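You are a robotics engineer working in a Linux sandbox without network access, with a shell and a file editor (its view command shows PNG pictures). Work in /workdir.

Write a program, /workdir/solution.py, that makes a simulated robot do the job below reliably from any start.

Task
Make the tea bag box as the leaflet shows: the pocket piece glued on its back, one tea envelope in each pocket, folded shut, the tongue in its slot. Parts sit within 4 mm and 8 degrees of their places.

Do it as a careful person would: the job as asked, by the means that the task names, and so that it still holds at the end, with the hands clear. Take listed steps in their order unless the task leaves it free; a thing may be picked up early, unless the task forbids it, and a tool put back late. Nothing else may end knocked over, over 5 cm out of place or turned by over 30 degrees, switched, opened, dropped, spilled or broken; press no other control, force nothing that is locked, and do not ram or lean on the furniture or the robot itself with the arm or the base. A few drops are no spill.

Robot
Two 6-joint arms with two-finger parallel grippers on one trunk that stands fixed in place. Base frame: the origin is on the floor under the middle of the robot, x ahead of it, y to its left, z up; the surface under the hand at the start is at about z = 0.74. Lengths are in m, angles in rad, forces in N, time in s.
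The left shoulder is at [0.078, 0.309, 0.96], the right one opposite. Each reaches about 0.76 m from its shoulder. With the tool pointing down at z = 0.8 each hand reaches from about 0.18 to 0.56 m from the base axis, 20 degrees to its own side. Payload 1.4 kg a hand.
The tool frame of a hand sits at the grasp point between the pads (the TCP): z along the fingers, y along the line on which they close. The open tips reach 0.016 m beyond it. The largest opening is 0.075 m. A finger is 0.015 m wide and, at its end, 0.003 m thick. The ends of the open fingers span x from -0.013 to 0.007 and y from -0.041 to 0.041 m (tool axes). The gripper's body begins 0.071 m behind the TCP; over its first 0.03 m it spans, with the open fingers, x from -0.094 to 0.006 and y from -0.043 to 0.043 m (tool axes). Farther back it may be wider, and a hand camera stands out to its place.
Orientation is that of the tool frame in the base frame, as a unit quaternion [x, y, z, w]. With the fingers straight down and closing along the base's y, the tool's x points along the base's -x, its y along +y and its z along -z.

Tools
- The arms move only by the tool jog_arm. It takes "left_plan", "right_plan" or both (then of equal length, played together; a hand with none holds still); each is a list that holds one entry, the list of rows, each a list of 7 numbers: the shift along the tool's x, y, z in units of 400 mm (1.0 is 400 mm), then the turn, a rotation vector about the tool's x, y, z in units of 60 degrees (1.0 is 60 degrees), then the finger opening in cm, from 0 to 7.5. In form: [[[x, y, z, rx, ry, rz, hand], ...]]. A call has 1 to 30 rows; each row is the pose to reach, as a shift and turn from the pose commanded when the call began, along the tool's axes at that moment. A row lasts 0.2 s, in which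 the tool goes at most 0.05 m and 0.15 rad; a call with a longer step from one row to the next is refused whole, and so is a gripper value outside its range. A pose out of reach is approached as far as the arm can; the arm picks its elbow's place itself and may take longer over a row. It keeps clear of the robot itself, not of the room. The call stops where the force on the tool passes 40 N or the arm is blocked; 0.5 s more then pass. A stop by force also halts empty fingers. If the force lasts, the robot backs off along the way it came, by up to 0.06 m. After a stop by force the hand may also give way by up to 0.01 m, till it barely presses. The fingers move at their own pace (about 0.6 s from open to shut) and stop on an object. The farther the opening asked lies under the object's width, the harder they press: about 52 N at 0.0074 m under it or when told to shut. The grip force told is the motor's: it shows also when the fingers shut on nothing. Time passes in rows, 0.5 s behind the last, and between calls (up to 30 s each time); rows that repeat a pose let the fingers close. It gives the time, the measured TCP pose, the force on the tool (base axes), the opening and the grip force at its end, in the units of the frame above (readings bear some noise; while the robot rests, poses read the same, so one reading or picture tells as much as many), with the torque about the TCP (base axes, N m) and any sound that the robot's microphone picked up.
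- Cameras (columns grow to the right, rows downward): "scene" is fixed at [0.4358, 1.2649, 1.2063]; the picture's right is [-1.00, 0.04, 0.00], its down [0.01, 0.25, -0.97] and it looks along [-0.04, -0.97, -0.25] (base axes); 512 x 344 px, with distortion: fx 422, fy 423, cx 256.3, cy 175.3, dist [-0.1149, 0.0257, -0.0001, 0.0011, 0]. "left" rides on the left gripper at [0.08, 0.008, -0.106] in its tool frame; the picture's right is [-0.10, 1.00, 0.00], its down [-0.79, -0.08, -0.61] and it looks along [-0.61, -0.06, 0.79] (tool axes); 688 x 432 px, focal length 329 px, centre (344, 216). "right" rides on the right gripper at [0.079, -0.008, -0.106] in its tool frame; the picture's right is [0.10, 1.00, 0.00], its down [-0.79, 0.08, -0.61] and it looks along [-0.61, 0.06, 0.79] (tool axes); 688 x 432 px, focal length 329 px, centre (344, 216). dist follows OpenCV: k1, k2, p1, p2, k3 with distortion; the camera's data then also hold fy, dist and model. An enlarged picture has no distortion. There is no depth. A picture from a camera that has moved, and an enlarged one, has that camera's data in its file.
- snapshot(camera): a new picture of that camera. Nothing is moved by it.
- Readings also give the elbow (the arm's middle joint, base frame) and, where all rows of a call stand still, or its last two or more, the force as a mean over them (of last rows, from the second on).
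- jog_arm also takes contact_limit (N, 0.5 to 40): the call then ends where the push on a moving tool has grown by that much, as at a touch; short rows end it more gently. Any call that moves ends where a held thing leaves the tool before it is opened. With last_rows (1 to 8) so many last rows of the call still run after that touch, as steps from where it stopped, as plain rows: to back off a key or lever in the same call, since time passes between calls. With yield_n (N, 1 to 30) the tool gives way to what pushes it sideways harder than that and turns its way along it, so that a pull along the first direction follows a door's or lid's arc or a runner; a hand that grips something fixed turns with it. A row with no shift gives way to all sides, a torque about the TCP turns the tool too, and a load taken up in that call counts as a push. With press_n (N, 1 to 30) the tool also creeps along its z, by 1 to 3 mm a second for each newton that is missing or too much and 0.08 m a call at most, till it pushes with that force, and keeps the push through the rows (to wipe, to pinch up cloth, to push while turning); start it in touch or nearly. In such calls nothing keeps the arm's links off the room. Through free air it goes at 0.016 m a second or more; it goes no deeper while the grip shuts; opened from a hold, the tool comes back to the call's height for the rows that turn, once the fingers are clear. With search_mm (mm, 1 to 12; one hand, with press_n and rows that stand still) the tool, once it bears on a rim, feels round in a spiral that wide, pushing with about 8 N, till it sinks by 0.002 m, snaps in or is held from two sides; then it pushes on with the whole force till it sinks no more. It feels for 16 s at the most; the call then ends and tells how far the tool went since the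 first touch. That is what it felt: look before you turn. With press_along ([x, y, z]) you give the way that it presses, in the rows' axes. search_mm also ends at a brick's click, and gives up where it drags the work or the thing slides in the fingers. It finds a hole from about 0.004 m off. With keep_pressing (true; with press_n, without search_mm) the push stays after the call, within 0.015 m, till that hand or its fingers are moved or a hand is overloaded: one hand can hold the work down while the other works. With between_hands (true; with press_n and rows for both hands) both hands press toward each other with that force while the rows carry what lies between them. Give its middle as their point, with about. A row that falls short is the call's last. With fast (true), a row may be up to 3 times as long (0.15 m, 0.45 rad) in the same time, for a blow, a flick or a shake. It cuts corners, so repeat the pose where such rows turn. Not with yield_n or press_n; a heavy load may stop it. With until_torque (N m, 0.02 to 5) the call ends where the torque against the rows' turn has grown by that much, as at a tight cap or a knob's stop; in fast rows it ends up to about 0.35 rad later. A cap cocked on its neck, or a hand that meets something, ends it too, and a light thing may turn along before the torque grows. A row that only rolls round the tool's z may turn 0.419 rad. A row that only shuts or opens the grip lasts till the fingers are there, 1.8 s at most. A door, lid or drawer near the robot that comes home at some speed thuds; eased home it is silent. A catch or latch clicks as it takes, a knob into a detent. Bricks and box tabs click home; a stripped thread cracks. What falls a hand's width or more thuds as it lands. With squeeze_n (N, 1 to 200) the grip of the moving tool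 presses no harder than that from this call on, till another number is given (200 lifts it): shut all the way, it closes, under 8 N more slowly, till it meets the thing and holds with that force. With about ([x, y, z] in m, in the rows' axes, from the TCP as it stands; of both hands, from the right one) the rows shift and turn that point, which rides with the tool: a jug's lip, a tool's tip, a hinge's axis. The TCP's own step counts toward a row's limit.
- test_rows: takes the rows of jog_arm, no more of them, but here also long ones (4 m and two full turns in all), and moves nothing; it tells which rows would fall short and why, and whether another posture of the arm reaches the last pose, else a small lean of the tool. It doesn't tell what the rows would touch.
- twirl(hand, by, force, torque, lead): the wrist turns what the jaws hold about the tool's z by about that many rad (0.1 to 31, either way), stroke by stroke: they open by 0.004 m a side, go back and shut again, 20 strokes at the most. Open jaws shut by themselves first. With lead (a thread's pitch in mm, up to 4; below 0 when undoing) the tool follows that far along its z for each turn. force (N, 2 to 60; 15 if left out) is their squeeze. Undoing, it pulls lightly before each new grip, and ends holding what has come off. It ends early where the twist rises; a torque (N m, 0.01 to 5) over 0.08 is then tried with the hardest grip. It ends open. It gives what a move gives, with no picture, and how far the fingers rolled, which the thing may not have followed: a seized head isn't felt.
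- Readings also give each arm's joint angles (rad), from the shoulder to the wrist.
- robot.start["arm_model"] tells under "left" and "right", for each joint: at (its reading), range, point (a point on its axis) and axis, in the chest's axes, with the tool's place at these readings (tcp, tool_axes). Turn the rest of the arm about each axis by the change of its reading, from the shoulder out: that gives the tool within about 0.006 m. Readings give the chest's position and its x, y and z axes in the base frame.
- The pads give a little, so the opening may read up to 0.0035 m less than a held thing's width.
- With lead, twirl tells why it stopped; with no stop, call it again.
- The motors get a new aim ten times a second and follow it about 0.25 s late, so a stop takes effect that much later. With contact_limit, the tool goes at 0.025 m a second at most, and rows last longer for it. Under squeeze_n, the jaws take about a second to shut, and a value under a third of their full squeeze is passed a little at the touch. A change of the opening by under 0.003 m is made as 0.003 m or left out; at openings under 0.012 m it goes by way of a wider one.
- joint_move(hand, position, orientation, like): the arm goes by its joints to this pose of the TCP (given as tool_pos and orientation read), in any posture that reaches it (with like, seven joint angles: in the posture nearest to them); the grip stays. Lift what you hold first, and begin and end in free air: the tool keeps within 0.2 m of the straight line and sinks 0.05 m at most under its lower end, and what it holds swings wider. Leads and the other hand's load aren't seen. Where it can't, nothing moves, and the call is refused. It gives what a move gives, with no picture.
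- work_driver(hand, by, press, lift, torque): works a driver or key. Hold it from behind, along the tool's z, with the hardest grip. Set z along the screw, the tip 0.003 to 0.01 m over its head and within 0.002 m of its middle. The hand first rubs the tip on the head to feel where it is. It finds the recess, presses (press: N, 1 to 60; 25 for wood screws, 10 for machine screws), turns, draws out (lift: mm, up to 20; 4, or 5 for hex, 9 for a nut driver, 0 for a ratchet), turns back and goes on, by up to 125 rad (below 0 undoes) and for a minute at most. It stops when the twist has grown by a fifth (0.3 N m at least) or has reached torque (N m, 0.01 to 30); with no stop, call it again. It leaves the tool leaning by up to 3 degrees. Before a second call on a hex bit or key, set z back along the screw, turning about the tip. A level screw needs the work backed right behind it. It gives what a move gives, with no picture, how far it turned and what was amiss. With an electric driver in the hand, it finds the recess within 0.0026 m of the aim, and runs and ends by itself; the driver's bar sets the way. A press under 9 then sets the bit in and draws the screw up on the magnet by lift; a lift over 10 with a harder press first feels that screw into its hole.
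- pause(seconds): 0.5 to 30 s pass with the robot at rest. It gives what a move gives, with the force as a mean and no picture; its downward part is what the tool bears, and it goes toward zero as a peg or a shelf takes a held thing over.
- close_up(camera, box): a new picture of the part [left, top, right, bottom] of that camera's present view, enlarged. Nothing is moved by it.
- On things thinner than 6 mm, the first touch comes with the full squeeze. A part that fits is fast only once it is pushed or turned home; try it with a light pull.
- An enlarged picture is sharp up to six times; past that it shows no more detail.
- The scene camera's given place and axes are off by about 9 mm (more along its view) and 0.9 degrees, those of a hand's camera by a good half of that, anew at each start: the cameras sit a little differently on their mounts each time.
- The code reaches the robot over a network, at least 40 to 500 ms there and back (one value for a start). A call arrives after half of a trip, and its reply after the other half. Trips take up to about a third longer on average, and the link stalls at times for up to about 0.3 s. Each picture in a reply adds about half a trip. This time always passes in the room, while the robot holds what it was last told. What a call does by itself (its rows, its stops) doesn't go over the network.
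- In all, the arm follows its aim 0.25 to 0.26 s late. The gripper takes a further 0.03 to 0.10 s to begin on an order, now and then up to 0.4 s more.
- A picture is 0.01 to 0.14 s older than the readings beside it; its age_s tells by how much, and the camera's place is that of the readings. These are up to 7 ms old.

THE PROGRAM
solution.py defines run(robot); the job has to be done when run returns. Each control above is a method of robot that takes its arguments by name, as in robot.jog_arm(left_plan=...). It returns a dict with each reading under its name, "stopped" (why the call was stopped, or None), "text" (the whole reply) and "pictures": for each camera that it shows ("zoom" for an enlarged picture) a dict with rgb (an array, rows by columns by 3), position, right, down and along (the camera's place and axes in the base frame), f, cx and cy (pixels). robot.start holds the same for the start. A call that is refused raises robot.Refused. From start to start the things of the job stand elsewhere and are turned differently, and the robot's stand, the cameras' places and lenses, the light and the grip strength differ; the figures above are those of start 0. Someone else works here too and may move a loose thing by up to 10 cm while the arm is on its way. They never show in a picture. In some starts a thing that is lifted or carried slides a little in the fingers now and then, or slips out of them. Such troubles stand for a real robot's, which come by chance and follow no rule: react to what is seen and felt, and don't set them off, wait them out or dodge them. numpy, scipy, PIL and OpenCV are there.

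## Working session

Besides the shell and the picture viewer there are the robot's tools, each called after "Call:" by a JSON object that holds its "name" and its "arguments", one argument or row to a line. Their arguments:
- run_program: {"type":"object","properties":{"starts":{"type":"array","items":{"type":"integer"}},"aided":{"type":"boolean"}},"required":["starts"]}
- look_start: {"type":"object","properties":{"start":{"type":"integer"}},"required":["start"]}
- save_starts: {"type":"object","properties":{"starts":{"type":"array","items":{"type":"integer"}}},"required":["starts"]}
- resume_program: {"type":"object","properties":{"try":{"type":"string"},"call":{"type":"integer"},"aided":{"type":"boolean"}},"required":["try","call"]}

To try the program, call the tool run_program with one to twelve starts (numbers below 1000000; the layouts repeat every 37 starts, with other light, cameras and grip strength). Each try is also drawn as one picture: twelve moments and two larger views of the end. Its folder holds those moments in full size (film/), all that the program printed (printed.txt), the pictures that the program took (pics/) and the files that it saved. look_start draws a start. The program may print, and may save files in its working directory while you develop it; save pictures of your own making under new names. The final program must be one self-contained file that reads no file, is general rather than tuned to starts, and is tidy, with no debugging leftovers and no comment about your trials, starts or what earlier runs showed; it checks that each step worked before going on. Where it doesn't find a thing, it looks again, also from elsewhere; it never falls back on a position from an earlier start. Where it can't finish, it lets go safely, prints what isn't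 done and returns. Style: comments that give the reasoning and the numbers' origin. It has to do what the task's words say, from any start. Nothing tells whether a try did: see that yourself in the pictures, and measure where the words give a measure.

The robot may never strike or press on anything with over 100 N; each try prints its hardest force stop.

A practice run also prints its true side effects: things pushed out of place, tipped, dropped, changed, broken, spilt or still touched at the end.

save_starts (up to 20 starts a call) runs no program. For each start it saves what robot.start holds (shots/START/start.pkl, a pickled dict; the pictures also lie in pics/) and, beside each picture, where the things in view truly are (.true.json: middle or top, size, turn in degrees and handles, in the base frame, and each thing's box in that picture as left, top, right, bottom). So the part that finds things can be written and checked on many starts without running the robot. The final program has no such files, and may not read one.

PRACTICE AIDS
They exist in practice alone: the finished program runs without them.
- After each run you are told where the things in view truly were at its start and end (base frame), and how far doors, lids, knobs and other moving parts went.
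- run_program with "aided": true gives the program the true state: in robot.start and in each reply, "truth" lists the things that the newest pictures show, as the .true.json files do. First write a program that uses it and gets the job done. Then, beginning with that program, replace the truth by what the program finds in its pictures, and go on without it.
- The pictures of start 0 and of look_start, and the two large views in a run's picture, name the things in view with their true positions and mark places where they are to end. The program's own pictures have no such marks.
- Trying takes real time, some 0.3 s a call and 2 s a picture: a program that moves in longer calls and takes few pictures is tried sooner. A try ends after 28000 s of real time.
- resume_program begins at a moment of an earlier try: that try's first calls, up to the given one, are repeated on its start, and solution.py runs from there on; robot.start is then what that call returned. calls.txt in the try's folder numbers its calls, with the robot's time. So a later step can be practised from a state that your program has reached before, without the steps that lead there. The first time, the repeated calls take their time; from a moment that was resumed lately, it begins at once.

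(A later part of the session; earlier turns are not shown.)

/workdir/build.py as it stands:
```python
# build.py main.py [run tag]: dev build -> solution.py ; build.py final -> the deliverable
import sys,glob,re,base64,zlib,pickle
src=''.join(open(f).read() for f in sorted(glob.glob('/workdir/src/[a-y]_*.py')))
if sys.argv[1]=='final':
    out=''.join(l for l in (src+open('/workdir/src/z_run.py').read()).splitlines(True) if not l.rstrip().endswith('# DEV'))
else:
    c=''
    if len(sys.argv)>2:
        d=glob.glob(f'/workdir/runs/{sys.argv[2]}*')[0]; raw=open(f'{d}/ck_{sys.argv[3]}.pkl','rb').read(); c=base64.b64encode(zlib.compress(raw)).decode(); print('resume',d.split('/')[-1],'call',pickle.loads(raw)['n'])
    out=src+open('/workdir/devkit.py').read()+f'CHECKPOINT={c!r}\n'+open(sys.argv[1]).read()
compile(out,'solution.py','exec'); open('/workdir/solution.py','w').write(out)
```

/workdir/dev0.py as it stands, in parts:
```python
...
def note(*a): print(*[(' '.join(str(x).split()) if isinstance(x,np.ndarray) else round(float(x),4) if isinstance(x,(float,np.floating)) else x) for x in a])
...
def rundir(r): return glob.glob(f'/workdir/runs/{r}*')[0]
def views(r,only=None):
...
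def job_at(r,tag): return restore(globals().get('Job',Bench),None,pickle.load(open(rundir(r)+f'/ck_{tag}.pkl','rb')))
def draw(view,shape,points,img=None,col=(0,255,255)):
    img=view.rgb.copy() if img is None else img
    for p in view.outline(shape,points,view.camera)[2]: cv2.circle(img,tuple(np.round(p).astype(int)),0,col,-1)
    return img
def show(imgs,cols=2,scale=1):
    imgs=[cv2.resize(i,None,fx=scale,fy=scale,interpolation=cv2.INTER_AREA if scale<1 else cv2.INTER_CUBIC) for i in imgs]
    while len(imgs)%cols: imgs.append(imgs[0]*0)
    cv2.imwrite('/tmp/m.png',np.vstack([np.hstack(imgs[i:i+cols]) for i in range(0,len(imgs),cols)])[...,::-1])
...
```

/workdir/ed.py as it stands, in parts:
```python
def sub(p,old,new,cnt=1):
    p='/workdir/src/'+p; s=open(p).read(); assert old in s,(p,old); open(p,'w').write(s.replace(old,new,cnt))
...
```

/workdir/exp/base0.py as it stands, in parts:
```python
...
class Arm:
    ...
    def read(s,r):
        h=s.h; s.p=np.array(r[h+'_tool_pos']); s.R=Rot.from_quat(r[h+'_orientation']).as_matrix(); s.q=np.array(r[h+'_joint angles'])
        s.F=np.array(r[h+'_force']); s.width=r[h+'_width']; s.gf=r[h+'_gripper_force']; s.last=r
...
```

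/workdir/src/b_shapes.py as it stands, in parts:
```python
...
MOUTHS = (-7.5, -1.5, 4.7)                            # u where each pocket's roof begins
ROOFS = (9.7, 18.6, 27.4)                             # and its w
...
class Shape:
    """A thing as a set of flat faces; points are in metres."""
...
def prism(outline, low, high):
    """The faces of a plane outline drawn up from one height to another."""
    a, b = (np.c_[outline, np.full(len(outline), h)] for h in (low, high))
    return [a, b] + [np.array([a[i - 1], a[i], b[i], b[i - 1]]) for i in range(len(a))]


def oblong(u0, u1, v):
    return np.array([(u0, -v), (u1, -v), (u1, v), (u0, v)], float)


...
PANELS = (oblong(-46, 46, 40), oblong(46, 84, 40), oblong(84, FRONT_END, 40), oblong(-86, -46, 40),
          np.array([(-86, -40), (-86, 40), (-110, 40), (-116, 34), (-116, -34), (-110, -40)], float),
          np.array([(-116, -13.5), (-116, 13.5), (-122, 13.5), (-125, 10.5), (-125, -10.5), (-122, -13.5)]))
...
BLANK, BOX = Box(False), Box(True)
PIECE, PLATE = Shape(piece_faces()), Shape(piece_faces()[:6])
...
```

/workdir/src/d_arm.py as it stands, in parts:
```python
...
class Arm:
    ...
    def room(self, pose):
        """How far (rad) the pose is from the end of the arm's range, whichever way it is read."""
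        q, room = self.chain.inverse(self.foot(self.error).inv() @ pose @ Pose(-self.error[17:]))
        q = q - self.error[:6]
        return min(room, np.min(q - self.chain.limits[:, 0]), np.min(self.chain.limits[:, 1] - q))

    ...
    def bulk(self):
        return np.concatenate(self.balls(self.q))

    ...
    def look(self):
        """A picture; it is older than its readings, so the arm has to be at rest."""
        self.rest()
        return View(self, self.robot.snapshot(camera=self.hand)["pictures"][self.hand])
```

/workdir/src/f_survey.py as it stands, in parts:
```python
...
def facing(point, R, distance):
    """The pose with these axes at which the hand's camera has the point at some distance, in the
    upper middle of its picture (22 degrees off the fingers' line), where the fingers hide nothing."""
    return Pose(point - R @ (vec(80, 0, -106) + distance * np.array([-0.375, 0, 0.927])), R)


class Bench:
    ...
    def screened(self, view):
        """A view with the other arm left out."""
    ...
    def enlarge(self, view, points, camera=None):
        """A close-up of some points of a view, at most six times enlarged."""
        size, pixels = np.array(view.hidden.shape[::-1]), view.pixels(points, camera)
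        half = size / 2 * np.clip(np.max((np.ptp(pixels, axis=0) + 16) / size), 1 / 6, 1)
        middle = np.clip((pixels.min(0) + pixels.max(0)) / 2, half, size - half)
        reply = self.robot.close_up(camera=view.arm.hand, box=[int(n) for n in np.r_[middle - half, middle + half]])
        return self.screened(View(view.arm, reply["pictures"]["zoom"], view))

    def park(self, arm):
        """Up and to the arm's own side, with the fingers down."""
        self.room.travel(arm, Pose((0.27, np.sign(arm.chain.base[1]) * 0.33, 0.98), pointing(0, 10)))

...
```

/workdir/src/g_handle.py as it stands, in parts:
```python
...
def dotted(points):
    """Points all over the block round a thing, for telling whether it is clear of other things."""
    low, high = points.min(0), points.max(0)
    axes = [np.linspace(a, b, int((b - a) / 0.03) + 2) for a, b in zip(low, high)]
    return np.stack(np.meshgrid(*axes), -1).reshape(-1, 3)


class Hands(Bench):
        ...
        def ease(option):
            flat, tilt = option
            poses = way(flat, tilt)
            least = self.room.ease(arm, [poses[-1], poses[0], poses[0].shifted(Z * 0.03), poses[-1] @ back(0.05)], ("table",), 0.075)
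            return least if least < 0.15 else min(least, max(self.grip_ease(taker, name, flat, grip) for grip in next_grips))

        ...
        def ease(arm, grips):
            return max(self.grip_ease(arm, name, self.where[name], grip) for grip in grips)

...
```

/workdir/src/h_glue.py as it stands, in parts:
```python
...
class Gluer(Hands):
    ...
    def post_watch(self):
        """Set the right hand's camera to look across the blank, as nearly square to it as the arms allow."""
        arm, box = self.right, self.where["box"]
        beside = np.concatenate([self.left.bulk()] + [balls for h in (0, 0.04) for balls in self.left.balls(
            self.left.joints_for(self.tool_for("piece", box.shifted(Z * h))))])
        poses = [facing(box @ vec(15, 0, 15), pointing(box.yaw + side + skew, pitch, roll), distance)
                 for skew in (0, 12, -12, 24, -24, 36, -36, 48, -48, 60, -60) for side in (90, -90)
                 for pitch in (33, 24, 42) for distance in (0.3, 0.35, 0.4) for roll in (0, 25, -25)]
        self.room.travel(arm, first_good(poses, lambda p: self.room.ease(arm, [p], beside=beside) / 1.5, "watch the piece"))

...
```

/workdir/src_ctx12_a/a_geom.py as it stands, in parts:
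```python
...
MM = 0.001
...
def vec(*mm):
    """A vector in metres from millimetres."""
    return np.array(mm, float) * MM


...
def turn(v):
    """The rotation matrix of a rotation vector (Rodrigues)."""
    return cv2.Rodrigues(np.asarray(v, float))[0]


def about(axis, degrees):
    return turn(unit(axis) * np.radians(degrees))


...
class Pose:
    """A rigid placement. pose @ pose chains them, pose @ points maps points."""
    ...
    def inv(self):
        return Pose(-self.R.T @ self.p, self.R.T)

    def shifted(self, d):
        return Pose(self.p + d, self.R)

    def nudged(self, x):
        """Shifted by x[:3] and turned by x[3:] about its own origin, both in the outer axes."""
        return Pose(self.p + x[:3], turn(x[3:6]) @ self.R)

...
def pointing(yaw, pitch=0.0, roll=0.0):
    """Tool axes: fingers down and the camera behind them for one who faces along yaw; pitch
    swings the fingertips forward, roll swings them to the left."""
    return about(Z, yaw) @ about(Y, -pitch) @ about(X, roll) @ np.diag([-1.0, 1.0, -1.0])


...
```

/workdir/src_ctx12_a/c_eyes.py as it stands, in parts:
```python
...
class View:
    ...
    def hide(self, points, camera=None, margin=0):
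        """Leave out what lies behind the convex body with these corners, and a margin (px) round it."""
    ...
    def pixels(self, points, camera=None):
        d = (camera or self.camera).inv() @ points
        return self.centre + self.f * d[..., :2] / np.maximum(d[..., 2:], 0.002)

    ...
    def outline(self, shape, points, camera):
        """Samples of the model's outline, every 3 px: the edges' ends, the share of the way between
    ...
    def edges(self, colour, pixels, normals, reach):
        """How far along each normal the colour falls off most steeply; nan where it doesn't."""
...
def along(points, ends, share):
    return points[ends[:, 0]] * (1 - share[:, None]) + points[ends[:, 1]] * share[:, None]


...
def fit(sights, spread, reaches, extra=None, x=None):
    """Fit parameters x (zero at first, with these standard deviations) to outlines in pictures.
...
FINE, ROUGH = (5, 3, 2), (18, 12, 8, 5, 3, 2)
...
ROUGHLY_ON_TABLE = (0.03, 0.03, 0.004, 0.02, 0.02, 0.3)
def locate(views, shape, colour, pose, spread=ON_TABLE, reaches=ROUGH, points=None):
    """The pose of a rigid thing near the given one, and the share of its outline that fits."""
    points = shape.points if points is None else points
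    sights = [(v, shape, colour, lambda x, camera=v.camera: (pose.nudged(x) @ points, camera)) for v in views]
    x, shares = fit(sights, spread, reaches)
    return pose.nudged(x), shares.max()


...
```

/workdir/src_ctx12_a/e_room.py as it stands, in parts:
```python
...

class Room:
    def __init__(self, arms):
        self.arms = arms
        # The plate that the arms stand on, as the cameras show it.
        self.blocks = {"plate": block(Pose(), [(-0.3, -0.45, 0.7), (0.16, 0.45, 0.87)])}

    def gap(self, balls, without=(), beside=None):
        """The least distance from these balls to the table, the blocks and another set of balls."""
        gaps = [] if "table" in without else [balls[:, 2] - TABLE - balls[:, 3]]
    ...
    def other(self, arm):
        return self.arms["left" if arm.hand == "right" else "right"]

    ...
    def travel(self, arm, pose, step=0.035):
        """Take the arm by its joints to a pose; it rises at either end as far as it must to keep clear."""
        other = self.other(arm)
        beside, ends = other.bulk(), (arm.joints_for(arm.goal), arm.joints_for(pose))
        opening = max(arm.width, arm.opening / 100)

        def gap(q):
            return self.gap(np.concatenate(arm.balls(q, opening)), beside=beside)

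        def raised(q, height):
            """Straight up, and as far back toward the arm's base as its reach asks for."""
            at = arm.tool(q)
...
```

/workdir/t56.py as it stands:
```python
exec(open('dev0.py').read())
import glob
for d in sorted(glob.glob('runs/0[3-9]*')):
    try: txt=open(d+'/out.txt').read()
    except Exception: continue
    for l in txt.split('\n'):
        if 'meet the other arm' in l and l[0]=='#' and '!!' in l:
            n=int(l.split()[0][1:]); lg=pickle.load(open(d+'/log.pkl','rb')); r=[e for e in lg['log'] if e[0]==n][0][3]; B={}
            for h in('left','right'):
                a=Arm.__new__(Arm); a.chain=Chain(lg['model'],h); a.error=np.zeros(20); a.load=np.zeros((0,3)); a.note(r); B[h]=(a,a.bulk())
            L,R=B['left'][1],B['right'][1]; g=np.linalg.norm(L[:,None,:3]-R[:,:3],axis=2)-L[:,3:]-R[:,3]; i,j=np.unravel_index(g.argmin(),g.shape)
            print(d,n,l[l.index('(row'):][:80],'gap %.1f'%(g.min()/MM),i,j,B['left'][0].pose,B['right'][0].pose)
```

```bash
cd /workdir; sed -i "s/a=Arm.__new__(Arm); a.chain/a=Arm.__new__(Arm); a.hand=h; a.chain/" t56.py; python3 t56.py; grep -n -B12 -A12 'not where it was' runs/073_start4/out.txt | head -60 | cut -c1-330
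```

```text
runs/073_start4 446 (row 5: the arm would meet the other arm; short by 0.005 m and 0.0 rad)'] gap 18.2 29 12 ([292.3 174.7 979.7] mm, [  -3.1 -179.9   -1.2] deg) ([335.4  78.3 808.4] mm, [-96.  116.6  25.3] deg)
runs/074_start6 207 (row 21: the arm would meet the other arm; short by 0.014 m and 0.017 rad)'] gap 23.4 14 24 ([501.1  26.2 783.8] mm, [-58.  151.6  11.2] deg) ([363.9  23.8 882.8] mm, [ 34.8 138.3  21.6] deg)
120-#397 t479   sight green 0.9717 ([ 429.9 -243.3  740.1] mm, [-0.2  0.4 77. ] deg) [-0.7 -1.06 -0.33]
121-#404 t485   table at 737.4494 [-0.8 -2. 4.9]
122-#407 t489   shut on green 0.0554 6.9 [-0.6 -1.4 4.8]
123-#410 t492   held green 0.9149 ([-17.2   0.1  30.1] mm, [   0.4 -144.     0.3] deg) [ 0.89 0.11 -0.73] [-0.33 -0.1 0.44]
124-#419 t502   unmoved 0 0.7675
125-#419 t502   sight box 0.8325 ([348.4 118.6 742.3] mm, [ 0.2 -0.3 76.9] deg) [ 0.97 0.28 -0.54]
126-#419 t502   hover 0.0362 0.7715 [-0.35 -0.67 1.05]
127-#425 t506   unmoved 0 0.7439
128-#425 t506   sight box 0.7797 ([347.  118.9 741.4] mm, [ 0.3 -0.1 77.1] deg) [-1.45 0.35 -0.9 ]
129-#425 t506   hover 0.0 0.8568 [ 0.66 -0.55 0.76]
130-#425 t506 box=[354. 119. 741.]/167.0/0 envelope=[343.  66. 758.]/167.0/8 envelope=[ 339. -121.  782.]/-88.0/90 envelope=[ 429. -118.  782.]/-88.0/90
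131-#440 t520   sight box 0.417 ([345.6 120.5 743.3] mm, [-0.3  0.6 77.6] deg) [-1.34 1.52 1.95]
132:#440 t520 TROUBLE put the green envelope in the box is not where it was box=[355. 127. 742.]/168.0/0 piece=[356. 127. 760.]/167.0/0 envelope=[349.  93. 750.]/167.0/2 envelope=[ 339. -121.  782.]/-88.0/90 envelope=[ 429. -118.  782.]/-88.0/90 top=12.9 flap=1.3 tongue=-0.0 bottom=0.0 front=-0.0 glue=[498. 360. 814.]/-100.0/0 [
133-#446 t528    !! ['left hand out of reach, approached as far as the arm can: row 5 (row 5: the arm would meet the other arm; short by 0.005 m and 0.0 rad)']
134-#449 t530   spot left box 0.0887 ([366.6 -86.5 741.6] mm, [  -0.1    0.  -101.4] deg)
135-#452 t534   spot left box 0.8457 ([350.1 128.5 775.4] mm, [-1.  -0.5 78.3] deg)
136-#453 t536   ease lay the green down 1.4035
137-#453 t536   lay ([446.3  30.  742.5] mm, [ 0.   0.  98.9] deg) 5
138-#456 t540   unmoved -1 0.7561
139-#462 t548   sight green 0.6837 ([446.9  31.  744.5] mm, [-0.3  0.3 98.7] deg) [0.64 1.06 1.99]
140-#462 t548   ease take the green 1.4484
141-#465 t550   sight green 0.5914 ([446.7  32.  744.7] mm, [-0.3  0.2 99. ] deg) [-0.24 1.02 0.22]
142-#475 t558   sight green 0.6852 ([445.8  32.7 745.2] mm, [-0.4  0.4 98.6] deg) [-0.92 0.61 0.52]
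143-#491 t571   table at 739.3732 [-0.1 -1.6 5.1]
144-#494 t575   shut on green 0.0554 7.8 [-1.2 -0.4 1.7]
145-#497 t577   held green 0.8172 ([-15.4   0.5  25.8] mm, [  -0.1 -143.5   -0.1] deg) [ 3.56 0.46 -3.07] [-0.02 0.34 -0.19]
146-#502 t582   unmoved 0 0.9105
147-#502 t582   sight box 0.1076 ([352.  164.9 741.6] mm, [ 0.1 -0.1 75. ] deg) [ 1.85 36.43 -33.86]
148:#502 t582 TROUBLE put the green envelope in the box is not where it was box=[354. 112. 813.]/170.0/9 piece=[355. 115. 831.]/170.0/9 envelope=[347.  79. 825.]/168.0/8 envelope=[ 339. -121.  782.]/-88.0/90 envelope=[ 429. -118.  782.]/-88.0/90 top=7.1 flap=1.1 tongue=1.4 bottom=-0.0 front=0.0 glue=[498. 360. 814.]/-100.0/0 [' 
149-#512 t594   spot left box 0.3669 ([399.5 106.1 741.2] mm, [ 0.6 -0.9 84.6] deg)
150-#515 t597   spot left box 0.3669 ([399.5 106.1 741.2] mm, [ 0.6 -0.9 84.6] deg)
151-#518 t600   spot left box 0.4476 ([395.5  72.6 741.5] mm, [-0.1 -0.1 84. ] deg)
152-#522 t606   spot left box 0.4476 ([395.5  72.6 741.5] mm, [-0.1 -0.1 84. ] deg)
153-#526 t611   spot left box 0.4476 ([395.5  72.6 741.5] mm, [-0.1 -0.1 84. ] deg)
154-#526 t611 TROUBLE put the green envelope in the box is not to be seen box=[353. 111. 851.]/170.0/9 piece=[354. 114. 870.]/170.0/9 envelope=[346.  78. 863.]/168.0/8 envelope=[ 339. -121.  782.]/-88.0/90 envelope=[ 429. -118.  782.]/-88.0/90 top=7.1 flap=1.1 tongue=1.3 bottom=-0.0 front=0.0 glue=[498. 360. 814.]/-100.0/0 ['   
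155-#534 t621   spot left box 0.3522 ([ 415.5 -161.4  741.4] mm, [-0.  -0.  87.5] deg)
156-#538 t625   spot left box 0.3522 ([ 415.5 -161.4  741.4] mm, [-0.  -0.  87.5] deg)
157-#541 t628   spot left box 0.3522 ([ 415.5 -161.4  741.4] mm, [-0.  -0.  87.5] deg)
158-#544 t633   spot left box 0.3522 ([ 415.5 -161.4  741.4] mm, [-0.  -0.  87.5] deg)
159-#547 t637   spot left box 0.3522 ([ 415.5 -161.4  741.4] mm, [-0.  -0.  87.5] deg)
160-#547 t637 TROUBLE put the green envelope in the box is not to be seen box=[353. 109. 888.]/170.0/9 piece=[354. 112. 907.]/170.0/9 envelope=[345.  76. 901.]/168.0/9 envelope=[ 339. -121.  782.]/-88.0/90 envelope=[ 429. -118.  782.]/-88.0/90 top=7.2 flap=1.1 tongue=1.3 bottom=-0.0 front=0.0 glue=[498. 360. 814.]/-100.0/0 ['   
```

```bash
cd /workdir; grep -n 'beside\|bulk()' src/k_fold.py | cut -c1-220; python3 - <<'E'
exec(open('/workdir/ed.py').read())
sub('e_room.py','''        beside, ends = other.bulk(), (arm''','''        beside, ends = other.bulk() + BERTH, (arm''')
sub('e_room.py','''class Room:''','''BERTH = vec(0, 0, 0, 18)        # the robot lets its arms come no nearer to each other than about that much


class Room:''')
sub('h_glue.py','''box.shifted(Z * h))))])
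''','''box.shifted(Z * h))))]) + BERTH
''')
E
python3 build.py m30.py 073_start6 s2
```

```text
resume 073_start6 call 184
```

Call:
{"name": "resume_program", "arguments": {
  "try": "073_start6",
  "call": 184,
  "aided": true
}}

```text
start 6: the program ran to its end; ended at 318 s after 68 calls; force stops 0; side effects: none; picture: runs/075_start6/film.png
truly, at the start (base frame, m): tea bag box middle [0.51, 0.035, 0.741], turned -47.0 degrees; pleated pocket piece middle [0.454, 0.349, 0.792], turned -91.0 degrees; tea envelope middle [0.565, -0.205, 0.782], turned -85.0 degrees; tea envelope middle [0.385, -0.22, 0.782], turned -85.0 degrees; tea envelope middle [0.475, -0.212, 0.782], turned -85.0 degrees; tea bag box bottom middle [0.463, -0.009, 0.741], turned to 0.0 degrees (shut 90.0, open 0.0); tea bag box front middle [0.417, -0.053, 0.741], turned to 0.0 degrees (shut 90.0, open 0.0); tea bag box top middle [0.558, 0.081, 0.741], turned to 0.0 degrees (shut 90.0, open 0.0); tea bag box flap middle [0.583, 0.105, 0.741], turned to 0.0 degrees (shut 90.0, open 0.0); tea bag box tongue middle [0.598, 0.118, 0.741], turned to 0.0 degrees (shut 90.0, open 0.0); glue board middle [0.512, 0.348, 0.765], turned -91.0 degrees; craft glue middle [0.597, 0.346, 0.814], turned -91.0 degrees; sachet board middle [0.475, -0.212, 0.753], turned -85.0 degrees
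truly, at the end (base frame, m): tea bag box middle [0.51, 0.035, 0.741], turned -47.0 degrees; pleated pocket piece middle [0.512, 0.036, 0.759], turned -47.0 degrees; tea envelope middle [0.565, -0.205, 0.782], turned -85.0 degrees; tea envelope middle [0.385, -0.22, 0.782], turned -85.0 degrees; tea envelope middle [0.475, -0.212, 0.782], turned -85.0 degrees; tea bag box flap middle [0.583, 0.105, 0.741], turned to 0.0 degrees (shut 90.0, open 0.0); tea bag box top middle [0.558, 0.081, 0.741], turned to 0.0 degrees (shut 90.0, open 0.0); tea bag box tongue middle [0.598, 0.118, 0.741], turned to 0.0 degrees (shut 90.0, open 0.0); tea bag box bottom middle [0.463, -0.009, 0.741], turned to 0.1 degrees (shut 90.0, open 0.0); tea bag box front middle [0.417, -0.053, 0.741], turned to 0.1 degrees (shut 90.0, open 0.0); craft glue middle [0.597, 0.346, 0.814], turned -91.0 degrees; glue board middle [0.512, 0.348, 0.765], turned -91.0 degrees; leaflet middle [0.834, -0.044, 0.873], turned -82.0 degrees; sachet board middle [0.475, -0.212, 0.753], turned -85.0 degrees
truly, parts that move: tea bag box bottom turns from 90 (shut) to 0 (open) degrees: 0 at the start, 0 to 0.1 on the way, 0.1 at the end; tea bag box front turns from 90 (shut) to 0 (open) degrees: 0 at the start, 0 to 0.1 on the way, 0.1 at the end; tea bag box top turns from 90 (shut) to 0 (open) degrees: 0 at the start, 0 to 0 on the way, 0 at the end; tea bag box flap turns from 90 (shut) to 0 (open) degrees: 0 at the start, 0 to 0 on the way, 0 at the end; tea bag box tongue turns from 90 (shut) to 0 (open) degrees: 0 at the start, 0 to 0 on the way, 0 at the end
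```

```bash
cd /workdir; ./o 075 260
```

```text
/workdir/runs/075_start6
#197 t260   shut on piece 0.0675 8.6 [ 1.8 0.2 -0.7]
#201 t265   held piece 0.8491 ([-3.2 -0.5 26.1] mm, [177.2   0.2 -28.8] deg) [-1.31 -0.48 1.26] [-0.48 -0.84 -0. ]
#202 t265   gauge [0.82 0.81] [-0.3 0.05 0.5 ] [-0.16 -0.2 -0.1 ]
#206 t272   hover 0.02 1.2498 [ 0.5 -1.14 1.16]
#215 t285   blank 0.992 [-4. -0.52 0.05]
#221 t288   across [0.98 0.83 0.8 0.8 ] [ 3.36 -0.25 6.8 ] [-2.19 0.62] cam [204.29 232.26 184.68]
#221 t288 RES hover left ([ 3.4 -0.3  6.8] mm, [-0.5  0.7  0.1] deg) right [ 1.17 -0.25 7.42] camera end 123.6844
#227 t294   blank 0.9835 [ 0.16 -0.29 -0.39]
#232 t296   across [0.98 0.8 0.82 0.74] [-0.63 0.95 9.78] [-2.05 0.69] cam [204.17 232.37 185.11]
#232 t296 RES hover left ([-0.6  1.   9.8] mm, [0.  0.3 0.4] deg) right [-2.68 0.95 10.46] camera end 119.0739
#238 t299   across [0.95 0.82 0.84 0.81] [-2.68 0.95 0. ] [ 0.89 -0.01] cam [204.17 232.37 185.01]
#238 t299 RES dropped [-1.79 0.95 -0.01] box=[510.  35. 741.]/-47.0/0 piece=[512.  36. 759.]/-47.0/0
#246 t307   across [0.99 0.87 0.94 0.9 ] [-1.79 0.95 -0.01] [0.04 0.24] cam [203.9 231.95 184.92]
#246 t307 RES free [-1.74 0.95 0.23]
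#252 t317 PIECE OFFSET 0.82 cam [-131.89 -124.13 143.45] u -2.2 yaw -0.4775 [6.52 6.59]
#252 t317 CRASH Traceback (most recent call last):
  File "solution.py", line 2309, in run
  File "solution.py", line 2362, in main
IndexError: list index out of range

#252 t317 end cpu 3.132
```

```bash
cd /workdir; cat > t57.py <<'E'
exec(open('dev0.py').read())
V=views('075_start6',set(range(228,247))); print(sorted(V))
show([V[229].rgb,V[232].rgb,V[238].rgb,V[246].rgb],2)
E
python3 t57.py
```

```text
[229, 230, 231, 232, 235, 236, 237, 238, 243, 244, 245, 246]
```

View /tmp/m.png

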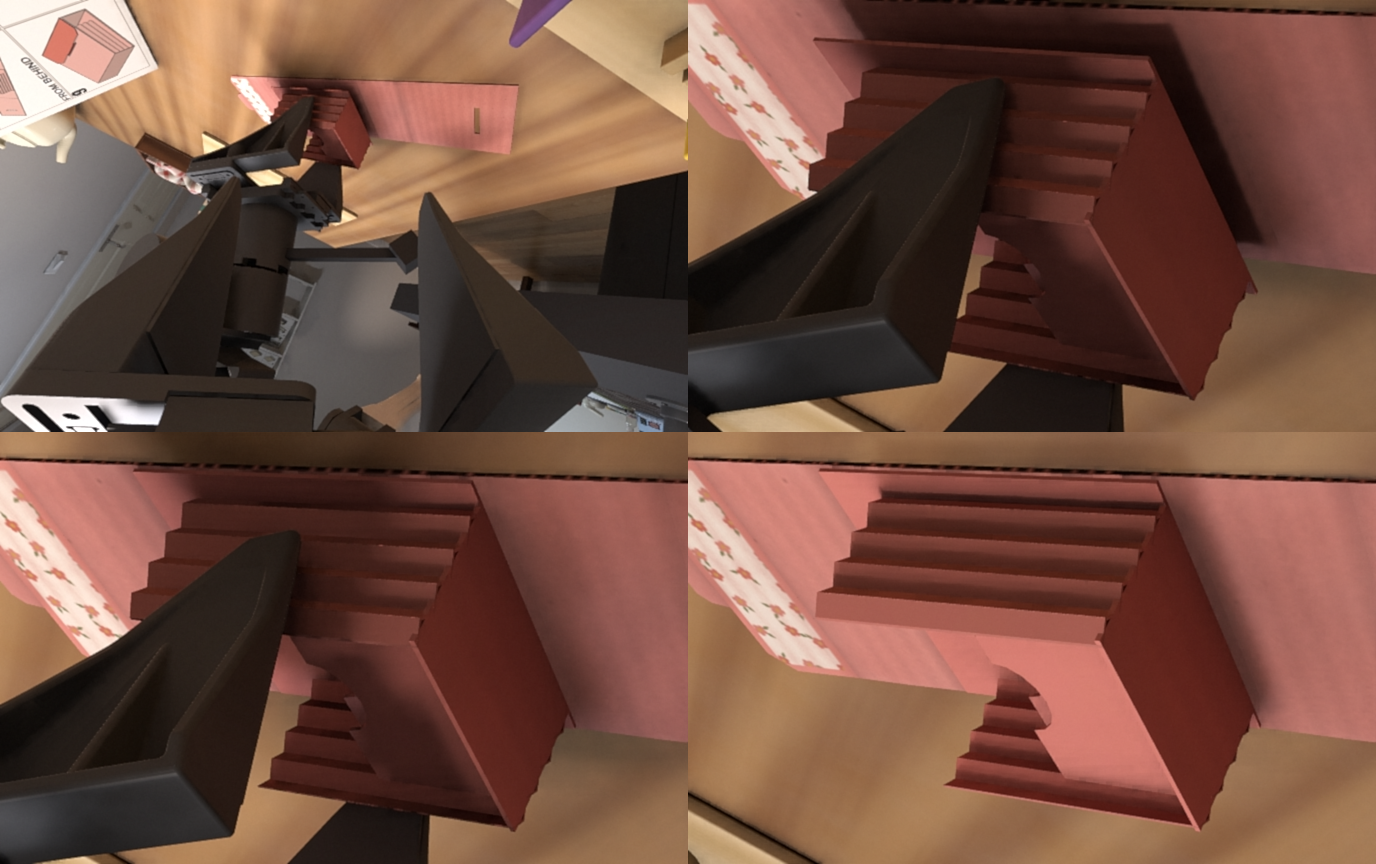

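```bash
cd /workdir; cat > t58.py <<'E'
exec(open('dev0.py').read())
V=views('075_start6',set(range(216,247))); job=job_at('073_start6','s2'); box0=job.where['box']; ims=[]
L=[e for e in pickle.load(open(rundir('075_start6')+'/log.pkl','rb'))['log']]
for n,P0 in((218,Pose(vec(1.2,-.25,7.4),turn(np.radians([-.5,.7,.1])))),(229,Pose(vec(-2.7,.95,10.5),turn(np.radians([0,.3,.4])))),(235,Pose(vec(-1.8,.95,0),about(Z,.4))),(243,Pose(vec(-1.8,.95,0),about(Z,.4)))):
    vs=[V[n+k] for k in range(4)]; job.left.note([e for e in L if e[0]==n-1][0][3]); job.right.q=vs[0].q
    for v in vs: v.arm=v.arm; job.screened(v)
    cam=vs[0].camera
    def pts(x): return box0.nudged(x[6:])@np.r_[BLANK.points,P0.nudged(x)@PIECE.points]
    for sp in((.003,1e-6,.002,1e-6,1e-6,1e-6),(.003,.002,.002,.02,.02,.02),(.003,1e-6,.002,1e-6,.03,1e-6)):
        S=sp+(.005,.005,.005,.02,.02,.02)
        x,sh=fit([(vs[0],BOX,'card',lambda x:(pts(x),cam))],S,ROUGH)
        x,sh=fit([(v,BOX,'card',lambda x:(pts(x),cam)) for v in vs],S,ROUGH[2:],x=x); print(n,P0.nudged(x),sh,x[6:9]/MM)
        if sp[1]==.002 and n in(229,243):
            img=vs[3].rgb.copy(); img[vs[3].hidden>0]//=2
            ims.append(cv2.resize(draw(vs[3],BOX,pts(x),img)[200:432,230:600],None,fx=1.86,fy=1.86,interpolation=cv2.INTER_NEAREST))
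show(ims,2)
E
python3 t58.py
```

```text
218 ([ 1.2 -0.3  7.4] mm, [-0.5  0.7  0.1] deg) [0.98 0.83 0.8  0.8 ] [-1.27 -0.62 -2.65]
218 ([ 1.2 -0.8  6.5] mm, [-1.1  0.4 -0.6] deg) [0.99 0.82 0.8  0.81] [-1.26 -0.63 -2.65]
218 ([ 1.4 -0.3  7.1] mm, [-0.5  0.   0.1] deg) [0.99 0.83 0.8  0.82] [-1.27 -0.62 -2.65]
229 ([-2.7  0.9 10.5] mm, [-0.   0.3  0.4] deg) [0.98 0.8  0.82 0.75] [-1.06 -0.91 -2.59]
229 ([-2.6  0.5  9.4] mm, [-0.3 -0.4 -0.4] deg) [0.98 0.8  0.82 0.74] [-1.07 -0.9  -2.59]
229 ([-2.5  0.9 10.1] mm, [-0.  -0.3  0.4] deg) [0.98 0.8  0.83 0.75] [-1.07 -0.9  -2.6 ]
235 ([-1.8  1.  -0. ] mm, [-0.  -0.   0.4] deg) [0.95 0.82 0.84 0.81] [-0.98 -1.04 -2.5 ]
235 ([-0.3  3.1  1. ] mm, [-0.8  0.2 -0.2] deg) [0.95 0.81 0.85 0.86] [-1.   -1.02 -2.52]
235 ([-1.6  1.  -1.5] mm, [-0.  -0.5  0.4] deg) [0.98 0.81 0.85 0.72] [-0.99 -1.03 -2.51]
243 ([-1.7  1.   0.2] mm, [ 0.  -0.   0.4] deg) [0.99 0.87 0.94 0.9 ] [-0.75 -1.06 -2.32]
243 ([-0.2  3.4  1.5] mm, [-0.5  0.1 -0.1] deg) [0.98 0.87 0.95 0.98] [-0.79 -1.01 -2.38]
243 ([-1.7  1.   0.2] mm, [-0.  -0.2  0.4] deg) [0.99 0.87 0.94 0.9 ] [-0.76 -1.04 -2.35]
```

View /tmp/m.png

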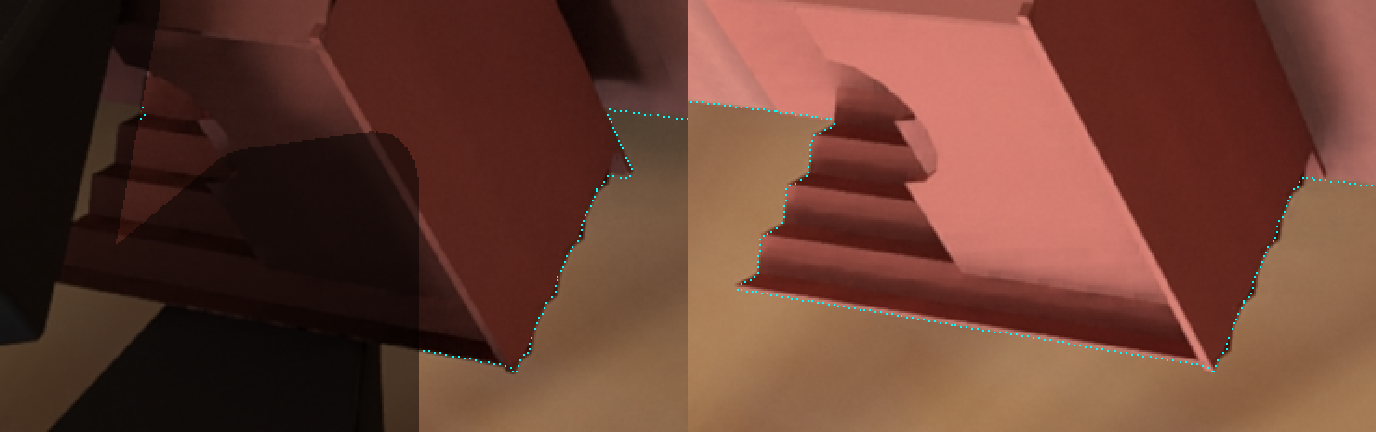

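```bash
cd /workdir; cat > m31.py <<'E'
def main(job):
    P=job.where['piece']; c=P@vec(5,0,15); n=0
    for arm in (job.left,job.right):
        job.park(job.room.other(arm))
        for az in range(-180,180,30):
            for pitches in ((10,0,20),(38,30)):
                poses=[facing(c,pointing(P.yaw+az,p,r),d) for p in pitches for d in(.22,.26,.3) for r in (0,20,-20)]
                poses=[p for p in poses if job.room.ease(arm,[p])>1]
                if not poses or (arm is job.right and az%60): continue
                try: job.room.travel(arm,poses[0])
                except Trouble: continue
                v=job.look(arm); p,s=locate([v],PIECE,'card',P,ROUGHLY_ON_TABLE); job.enlarge(v,p@PIECE.points); note('shot',az,pitches[0],s)
E
python3 build.py m31.py 073_start6 s2
```

```text
resume 073_start6 call 184
```

Call:
{"name": "resume_program", "arguments": {
  "try": "073_start6",
  "call": 184
}}

```text
start 6: the program ran to its end; ended at 352 s after 103 calls; force stops 0; side effects: none; picture: runs/076_start6/film.png
truly, at the start (base frame, m): tea bag box middle [0.51, 0.035, 0.741], turned -47.0 degrees; pleated pocket piece middle [0.454, 0.349, 0.792], turned -91.0 degrees; tea envelope middle [0.565, -0.205, 0.782], turned -85.0 degrees; tea envelope middle [0.385, -0.22, 0.782], turned -85.0 degrees; tea envelope middle [0.475, -0.212, 0.782], turned -85.0 degrees; tea bag box bottom middle [0.463, -0.009, 0.741], turned to 0.0 degrees (shut 90.0, open 0.0); tea bag box front middle [0.417, -0.053, 0.741], turned to 0.0 degrees (shut 90.0, open 0.0); tea bag box top middle [0.558, 0.081, 0.741], turned to 0.0 degrees (shut 90.0, open 0.0); tea bag box flap middle [0.583, 0.105, 0.741], turned to 0.0 degrees (shut 90.0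, open 0.0); tea bag box tongue middle [0.598, 0.118, 0.741], turned to 0.0 degrees (shut 90.0, open 0.0); glue board middle [0.512, 0.348, 0.765], turned -91.0 degrees; craft glue middle [0.597, 0.346, 0.814], turned -91.0 degrees; sachet board middle [0.475, -0.212, 0.753], turned -85.0 degrees
truly, at the end (base frame, m): tea bag box middle [0.51, 0.035, 0.741], turned -47.0 degrees; pleated pocket piece middle [0.32, 0.195, 0.758], turned 162.0 degrees; tea envelope middle [0.565, -0.205, 0.782], turned -85.0 degrees; tea envelope middle [0.385, -0.22, 0.782], turned -85.0 degrees; tea envelope middle [0.475, -0.212, 0.782], turned -85.0 degrees; tea bag box bottom middle [0.463, -0.009, 0.741], turned to 0.0 degrees (shut 90.0, open 0.0); tea bag box front middle [0.417, -0.053, 0.741], turned to 0.0 degrees (shut 90.0, open 0.0); tea bag box top middle [0.558, 0.081, 0.741], turned to 0.0 degrees (shut 90.0, open 0.0); tea bag box flap middle [0.583, 0.105, 0.741], turned to 0.0 degrees (shut 90.0, open 0.0); glue board middle [0.512, 0.348, 0.765], turned -91.0 degrees; craft glue middle [0.597, 0.346, 0.814], turned -91.0 degrees; sachet board middle [0.475, -0.212, 0.753], turned -85.0 degrees
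truly, parts that move: tea bag box bottom turns from 90 (shut) to 0 (open) degrees: 0 at the start, 0 to 0 on the way, 0 at the end; tea bag box front turns from 90 (shut) to 0 (open) degrees: 0 at the start, 0 to 0 on the way, 0 at the end; tea bag box top turns from 90 (shut) to 0 (open) degrees: 0 at the start, 0 to 0 on the way, 0 at the end; tea bag box flap turns from 90 (shut) to 0 (open) degrees: 0 at the start, 0 to 0 on the way, 0 at the end; tea bag box tongue turns from 90 (shut) to 0 (open) degrees: 0 at the start, 0 to 0 on the way, 0 at the end
```

```bash
cd /workdir; ./o 076 100 | tr '\n' ';'; cat > t59.py <<'E'
exec(open('dev0.py').read())
V=views('076_start6'); Zs=[v for v in V.values() if v.zoom>1]; print(len(Zs)); show([z.rgb for z in Zs[:24]],6,.33)
E
python3 t59.py
```

```text
/workdir/runs/076_start6;#189 t250 shot -180 10 0.9508;#194 t255 shot -180 38 0.8994;#198 t258 shot -150 10 0.9692;#202 t261 shot -150 38 0.929;#207 t266 shot -120 10 0.9778;#213 t272 shot -120 38 0.9832;#217 t276 shot -90 10 0.9836;#218 t277    !! ["left hand out of reach, approached as far as the arm can: row 3 (row 3: the arm wo;#223 t281 shot -60 10 0.9845;#228 t285 shot -60 38 0.9675;#232 t288 shot -30 10 0.9795;#237 t293 shot -30 38 0.962;#241 t296 shot 0 10 0.9594;#245 t299 shot 0 38 0.956;#249 t303 shot 30 10 0.9899;#254 t313 shot 150 10 0.9628;#259 t324 shot -120 10 0.9557;#263 t328 shot -60 10 0.9758;#268 t332 shot -60 38 0.9536;#272 t338 shot 0 10 0.9558;#277 t342 shot 0 38 0.9529;#282 t347 shot 60 10 0.9855;#287 t351 shot 60 38 0.9016;#287 t351 end cpu 4.7966;22
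```

```bash
cd /workdir; grep '!!' runs/076_start6/out.txt | cut -c1-250; cat > t60.py <<'E'
exec(open('dev0.py').read())
V=views('076_start6'); ks=sorted(V); Zs=[V[k] for k in ks if V[k].zoom>1]; P=job_at('073_start6','s2').where['piece']
names='tp vo vi vo2 vi2 uf ub w0 w1 ve ue we'.split(); p0=np.array([1.2,34.9,31.9,34.1,31.1,-29.4,44.3,1.2,35.5,33,44.4,35.5])
def faces(p):
    tp,vo,vi,vo2,vi2,uf,ub,w0,w1,ve,ue,we=p; F=prism(oblong(-44.5,44.5,39),0,tp)
    for a,b in((vo,vi),(vo2,vi2)):
        pl=[(a if i%2 else b,w0+(w1-w0)*i/8) for i in range(9)]
        for s in(1,-1):
            for (v0,x0),(v1,x1) in zip(pl,pl[1:]): F.append([(uf,s*v0,x0),(ub,s*v0,x0),(ub,s*v1,x1),(uf,s*v1,x1)])
    F+=[[(u,-ve,.8),(u,ve,.8),(u,ve,we),(u,-ve,we)] for u in(ue,ue-.8)]
    return F+[np.c_[oblong(u,44,32),np.full(4,w)] for u,w in zip(MOUTHS,ROOFS)]
S=Shape(faces(p0)); B=np.array([Shape(faces(p0+d)).points-S.points for d in np.eye(len(p0))])
poses=[]
for k in ks:
    if V[k].zoom>1:
        w=V[k-1]; p,s=locate([w],S,'card',P,ROUGHLY_ON_TABLE); p,s=locate([V[k]],S,'card',p,(.005,)*3+(.03,)*3); poses.append(p)
n=len(p0); cams=[z.camera for z in Zs]
x=np.zeros(n); 
for it in range(4):
    H=np.eye(n)/1.0**2; g=-x/1.0**2; shs=[]
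    for i,z in enumerate(Zs):
        pts=S.points+np.tensordot(x,B,1)
        poses[i],sh=locate([z],S,'card',poses[i],(.005,)*3+(.03,)*3,(3,2),points=pts); shs.append(sh)
        ends,share,px,nr=z.outline(S,poses[i]@pts,cams[i]); off=z.edges('card',px,nr,3); ok=np.isfinite(off); ends,share,px,nr,off=ends[ok],share[ok],px[ok],nr[ok],off[ok]
        def f(dx,dp): return np.sum((z.pixels(along(poses[i].nudged(dp)@(pts+np.tensordot(dx,B,1)),ends,share),cams[i])-px)*nr,1)
        J=np.array([f(d*.01,np.zeros(6))/.01 for d in np.eye(n)]+[f(np.zeros(n),d*1e-5)/1e-5 for d in np.eye(6)]).T
        w=1/np.sqrt(1+(off/.7)**2); J=J*w[:,None]; r=off*w; Q=np.linalg.qr(J[:,n:])[0]; A=J[:,:n]-Q@(Q.T@J[:,:n]); H+=A.T@A; g+=A.T@r
    x+=np.linalg.solve(H,g); print(dict(zip(names,np.round(p0+x,2).tolist())),np.round(np.mean(shs),3))
print(np.sqrt(np.diag(np.linalg.inv(H))),np.array(shs))
pts=S.points+np.tensordot(x,B,1); show([draw(Zs[i],S,poses[i]@pts) for i in(2,6,10,14)],2)
E
time python3 t60.py
```

```text
#218 t277    !! ["left hand out of reach, approached as far as the arm can: row 3 (row 3: the arm would meet the robot's body; short by 0.012 m and 0.07 rad)"]
{'tp': 0.86, 'vo': 34.78, 'vi': 31.73, 'vo2': 34.22, 'vi2': 30.94, 'uf': -29.69, 'ub': 44.35, 'w0': 0.75, 'w1': 35.37, 've': 32.91, 'ue': 44.42, 'we': 35.38} 0.94
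{'tp': 0.7, 'vo': 34.73, 'vi': 31.67, 'vo2': 34.27, 'vi2': 30.89, 'uf': -29.8, 'ub': 44.34, 'w0': 0.54, 'w1': 35.28, 've': 32.88, 'ue': 44.39, 'we': 35.28} 0.961
{'tp': 0.6, 'vo': 34.71, 'vi': 31.64, 'vo2': 34.28, 'vi2': 30.86, 'uf': -29.86, 'ub': 44.31, 'w0': 0.41, 'w1': 35.2, 've': 32.85, 'ue': 44.35, 'we': 35.2} 0.964
{'tp': 0.52, 'vo': 34.7, 'vi': 31.62, 'vo2': 34.28, 'vi2': 30.85, 'uf': -29.89, 'ub': 44.28, 'w0': 0.32, 'w1': 35.14, 've': 32.83, 'ue': 44.32, 'we': 35.14} 0.968
[0.05 0.02 0.04 0.08 0.03 0.03 0.03 0.06 0.04 0.04 0.04 0.05] [0.98 0.84 0.98 0.94 0.97 0.88 0.98 0.99 1.   0.99 0.98 0.99 0.96 1.   0.99 0.97 0.97 0.92 0.99 0.98 1.   0.99]
real	0m6.765s
user	0m5.906s
sys	0m0.485s
```

View /tmp/m.png

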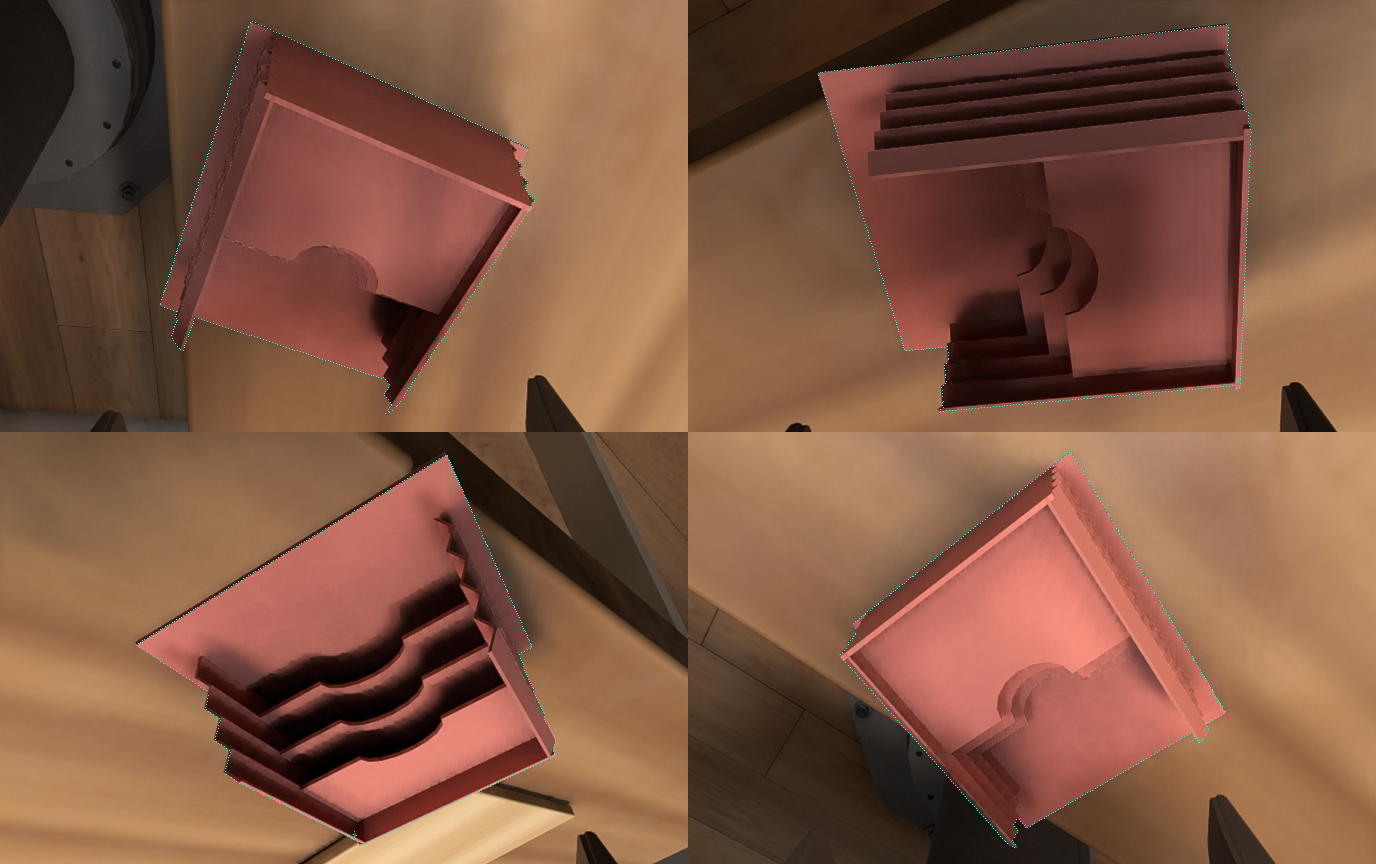

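```bash
cd /workdir; sed -i 's/F=prism(oblong(-44.5,44.5,39),0,tp)/F=prism(oblong(-44.5,44.5,39),tp-.8,1.2)/; s/(u,-ve,.8),(u,ve,.8)/(u,-ve,1.2),(u,ve,1.2)/; s/range(4):$/range(7):/' t60.py; python3 t60.py | tail -3 | cut -c1-220
cat > t61.py <<'E'
exec(open('dev0.py').read())
V=views('075_start6',set(range(216,247))); job=job_at('073_start6','s2'); box0=job.where['box']; ims=[]
n=243; vs=[V[n+k] for k in range(4)]; cam=vs[0].camera
for v in vs: v.hide(box0@dotted(PIECE.points),None,6)
for th in (1.5,1.0,.5,.05):
    S=Shape(sum([prism(p,-th,0) for p in PANELS],[])); sp=(.005,.005,.005,.02,.02,.02)
    x,sh=fit([(vs[0],S,'card',lambda x:(box0.nudged(x)@S.points,cam))],sp,ROUGH)
    x,sh=fit([(v,S,'card',lambda x:(box0.nudged(x)@S.points,cam)) for v in vs],sp,ROUGH[2:],x=x); b=box0.nudged(x)
    rms=[]
    for v in vs:
        e,s,px,nr=v.outline(S,b@S.points,cam); o=v.edges('card',px,nr,3); rms.append(np.nanmean(np.abs(o)))
    print(th,box0.inv()@b,sh,np.array(rms))
    if th in(1.5,.05): ims+=[draw(v,S,b@S.points) for v in vs[1:3]]
show(ims,2)
E
python3 t61.py
```

```text
{'tp': 1.57, 'vo': 34.69, 'vi': 31.61, 'vo2': 34.25, 'vi2': 30.84, 'uf': -29.92, 'ub': 44.24, 'w0': 0.98, 'w1': 35.83, 've': 32.8, 'ue': 44.28, 'we': 35.84} 0.969
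{'tp': 1.58, 'vo': 34.69, 'vi': 31.61, 'vo2': 34.27, 'vi2': 30.83, 'uf': -29.93, 'ub': 44.23, 'w0': 0.98, 'w1': 35.83, 've': 32.8, 'ue': 44.28, 'we': 35.84} 0.969
[0.05 0.02 0.03 0.08 0.03 0.03 0.03 0.06 0.03 0.04 0.04 0.04] [0.98 0.84 0.98 0.93 0.97 0.91 0.98 0.99 1.   0.99 0.99 1.   0.99 1.   0.99 0.97 0.97 0.9  0.99 1.   1.   0.99]
1.5 ([ 1.2 -0.1 -2.6] mm, [ 1.   0.5 -0.2] deg) [0.99 0.89 0.87 0.98] [0.22 0.6  0.54 0.5 ]
1.0 ([ 1.3  0.5 -2.4] mm, [ 0.8  0.4 -0.1] deg) [1.   0.79 0.87 0.97] [0.21 0.71 0.54 0.47]
0.5 ([ 1.4  1.  -2.1] mm, [ 0.6  0.4 -0.1] deg) [0.99 0.8  0.9  0.99] [0.23 0.77 0.55 0.49]
0.05 ([ 1.6  1.7 -1.8] mm, [ 0.5  0.3 -0.1] deg) [0.99 0.84 0.9  0.99] [0.17 0.56 0.51 0.52]
```

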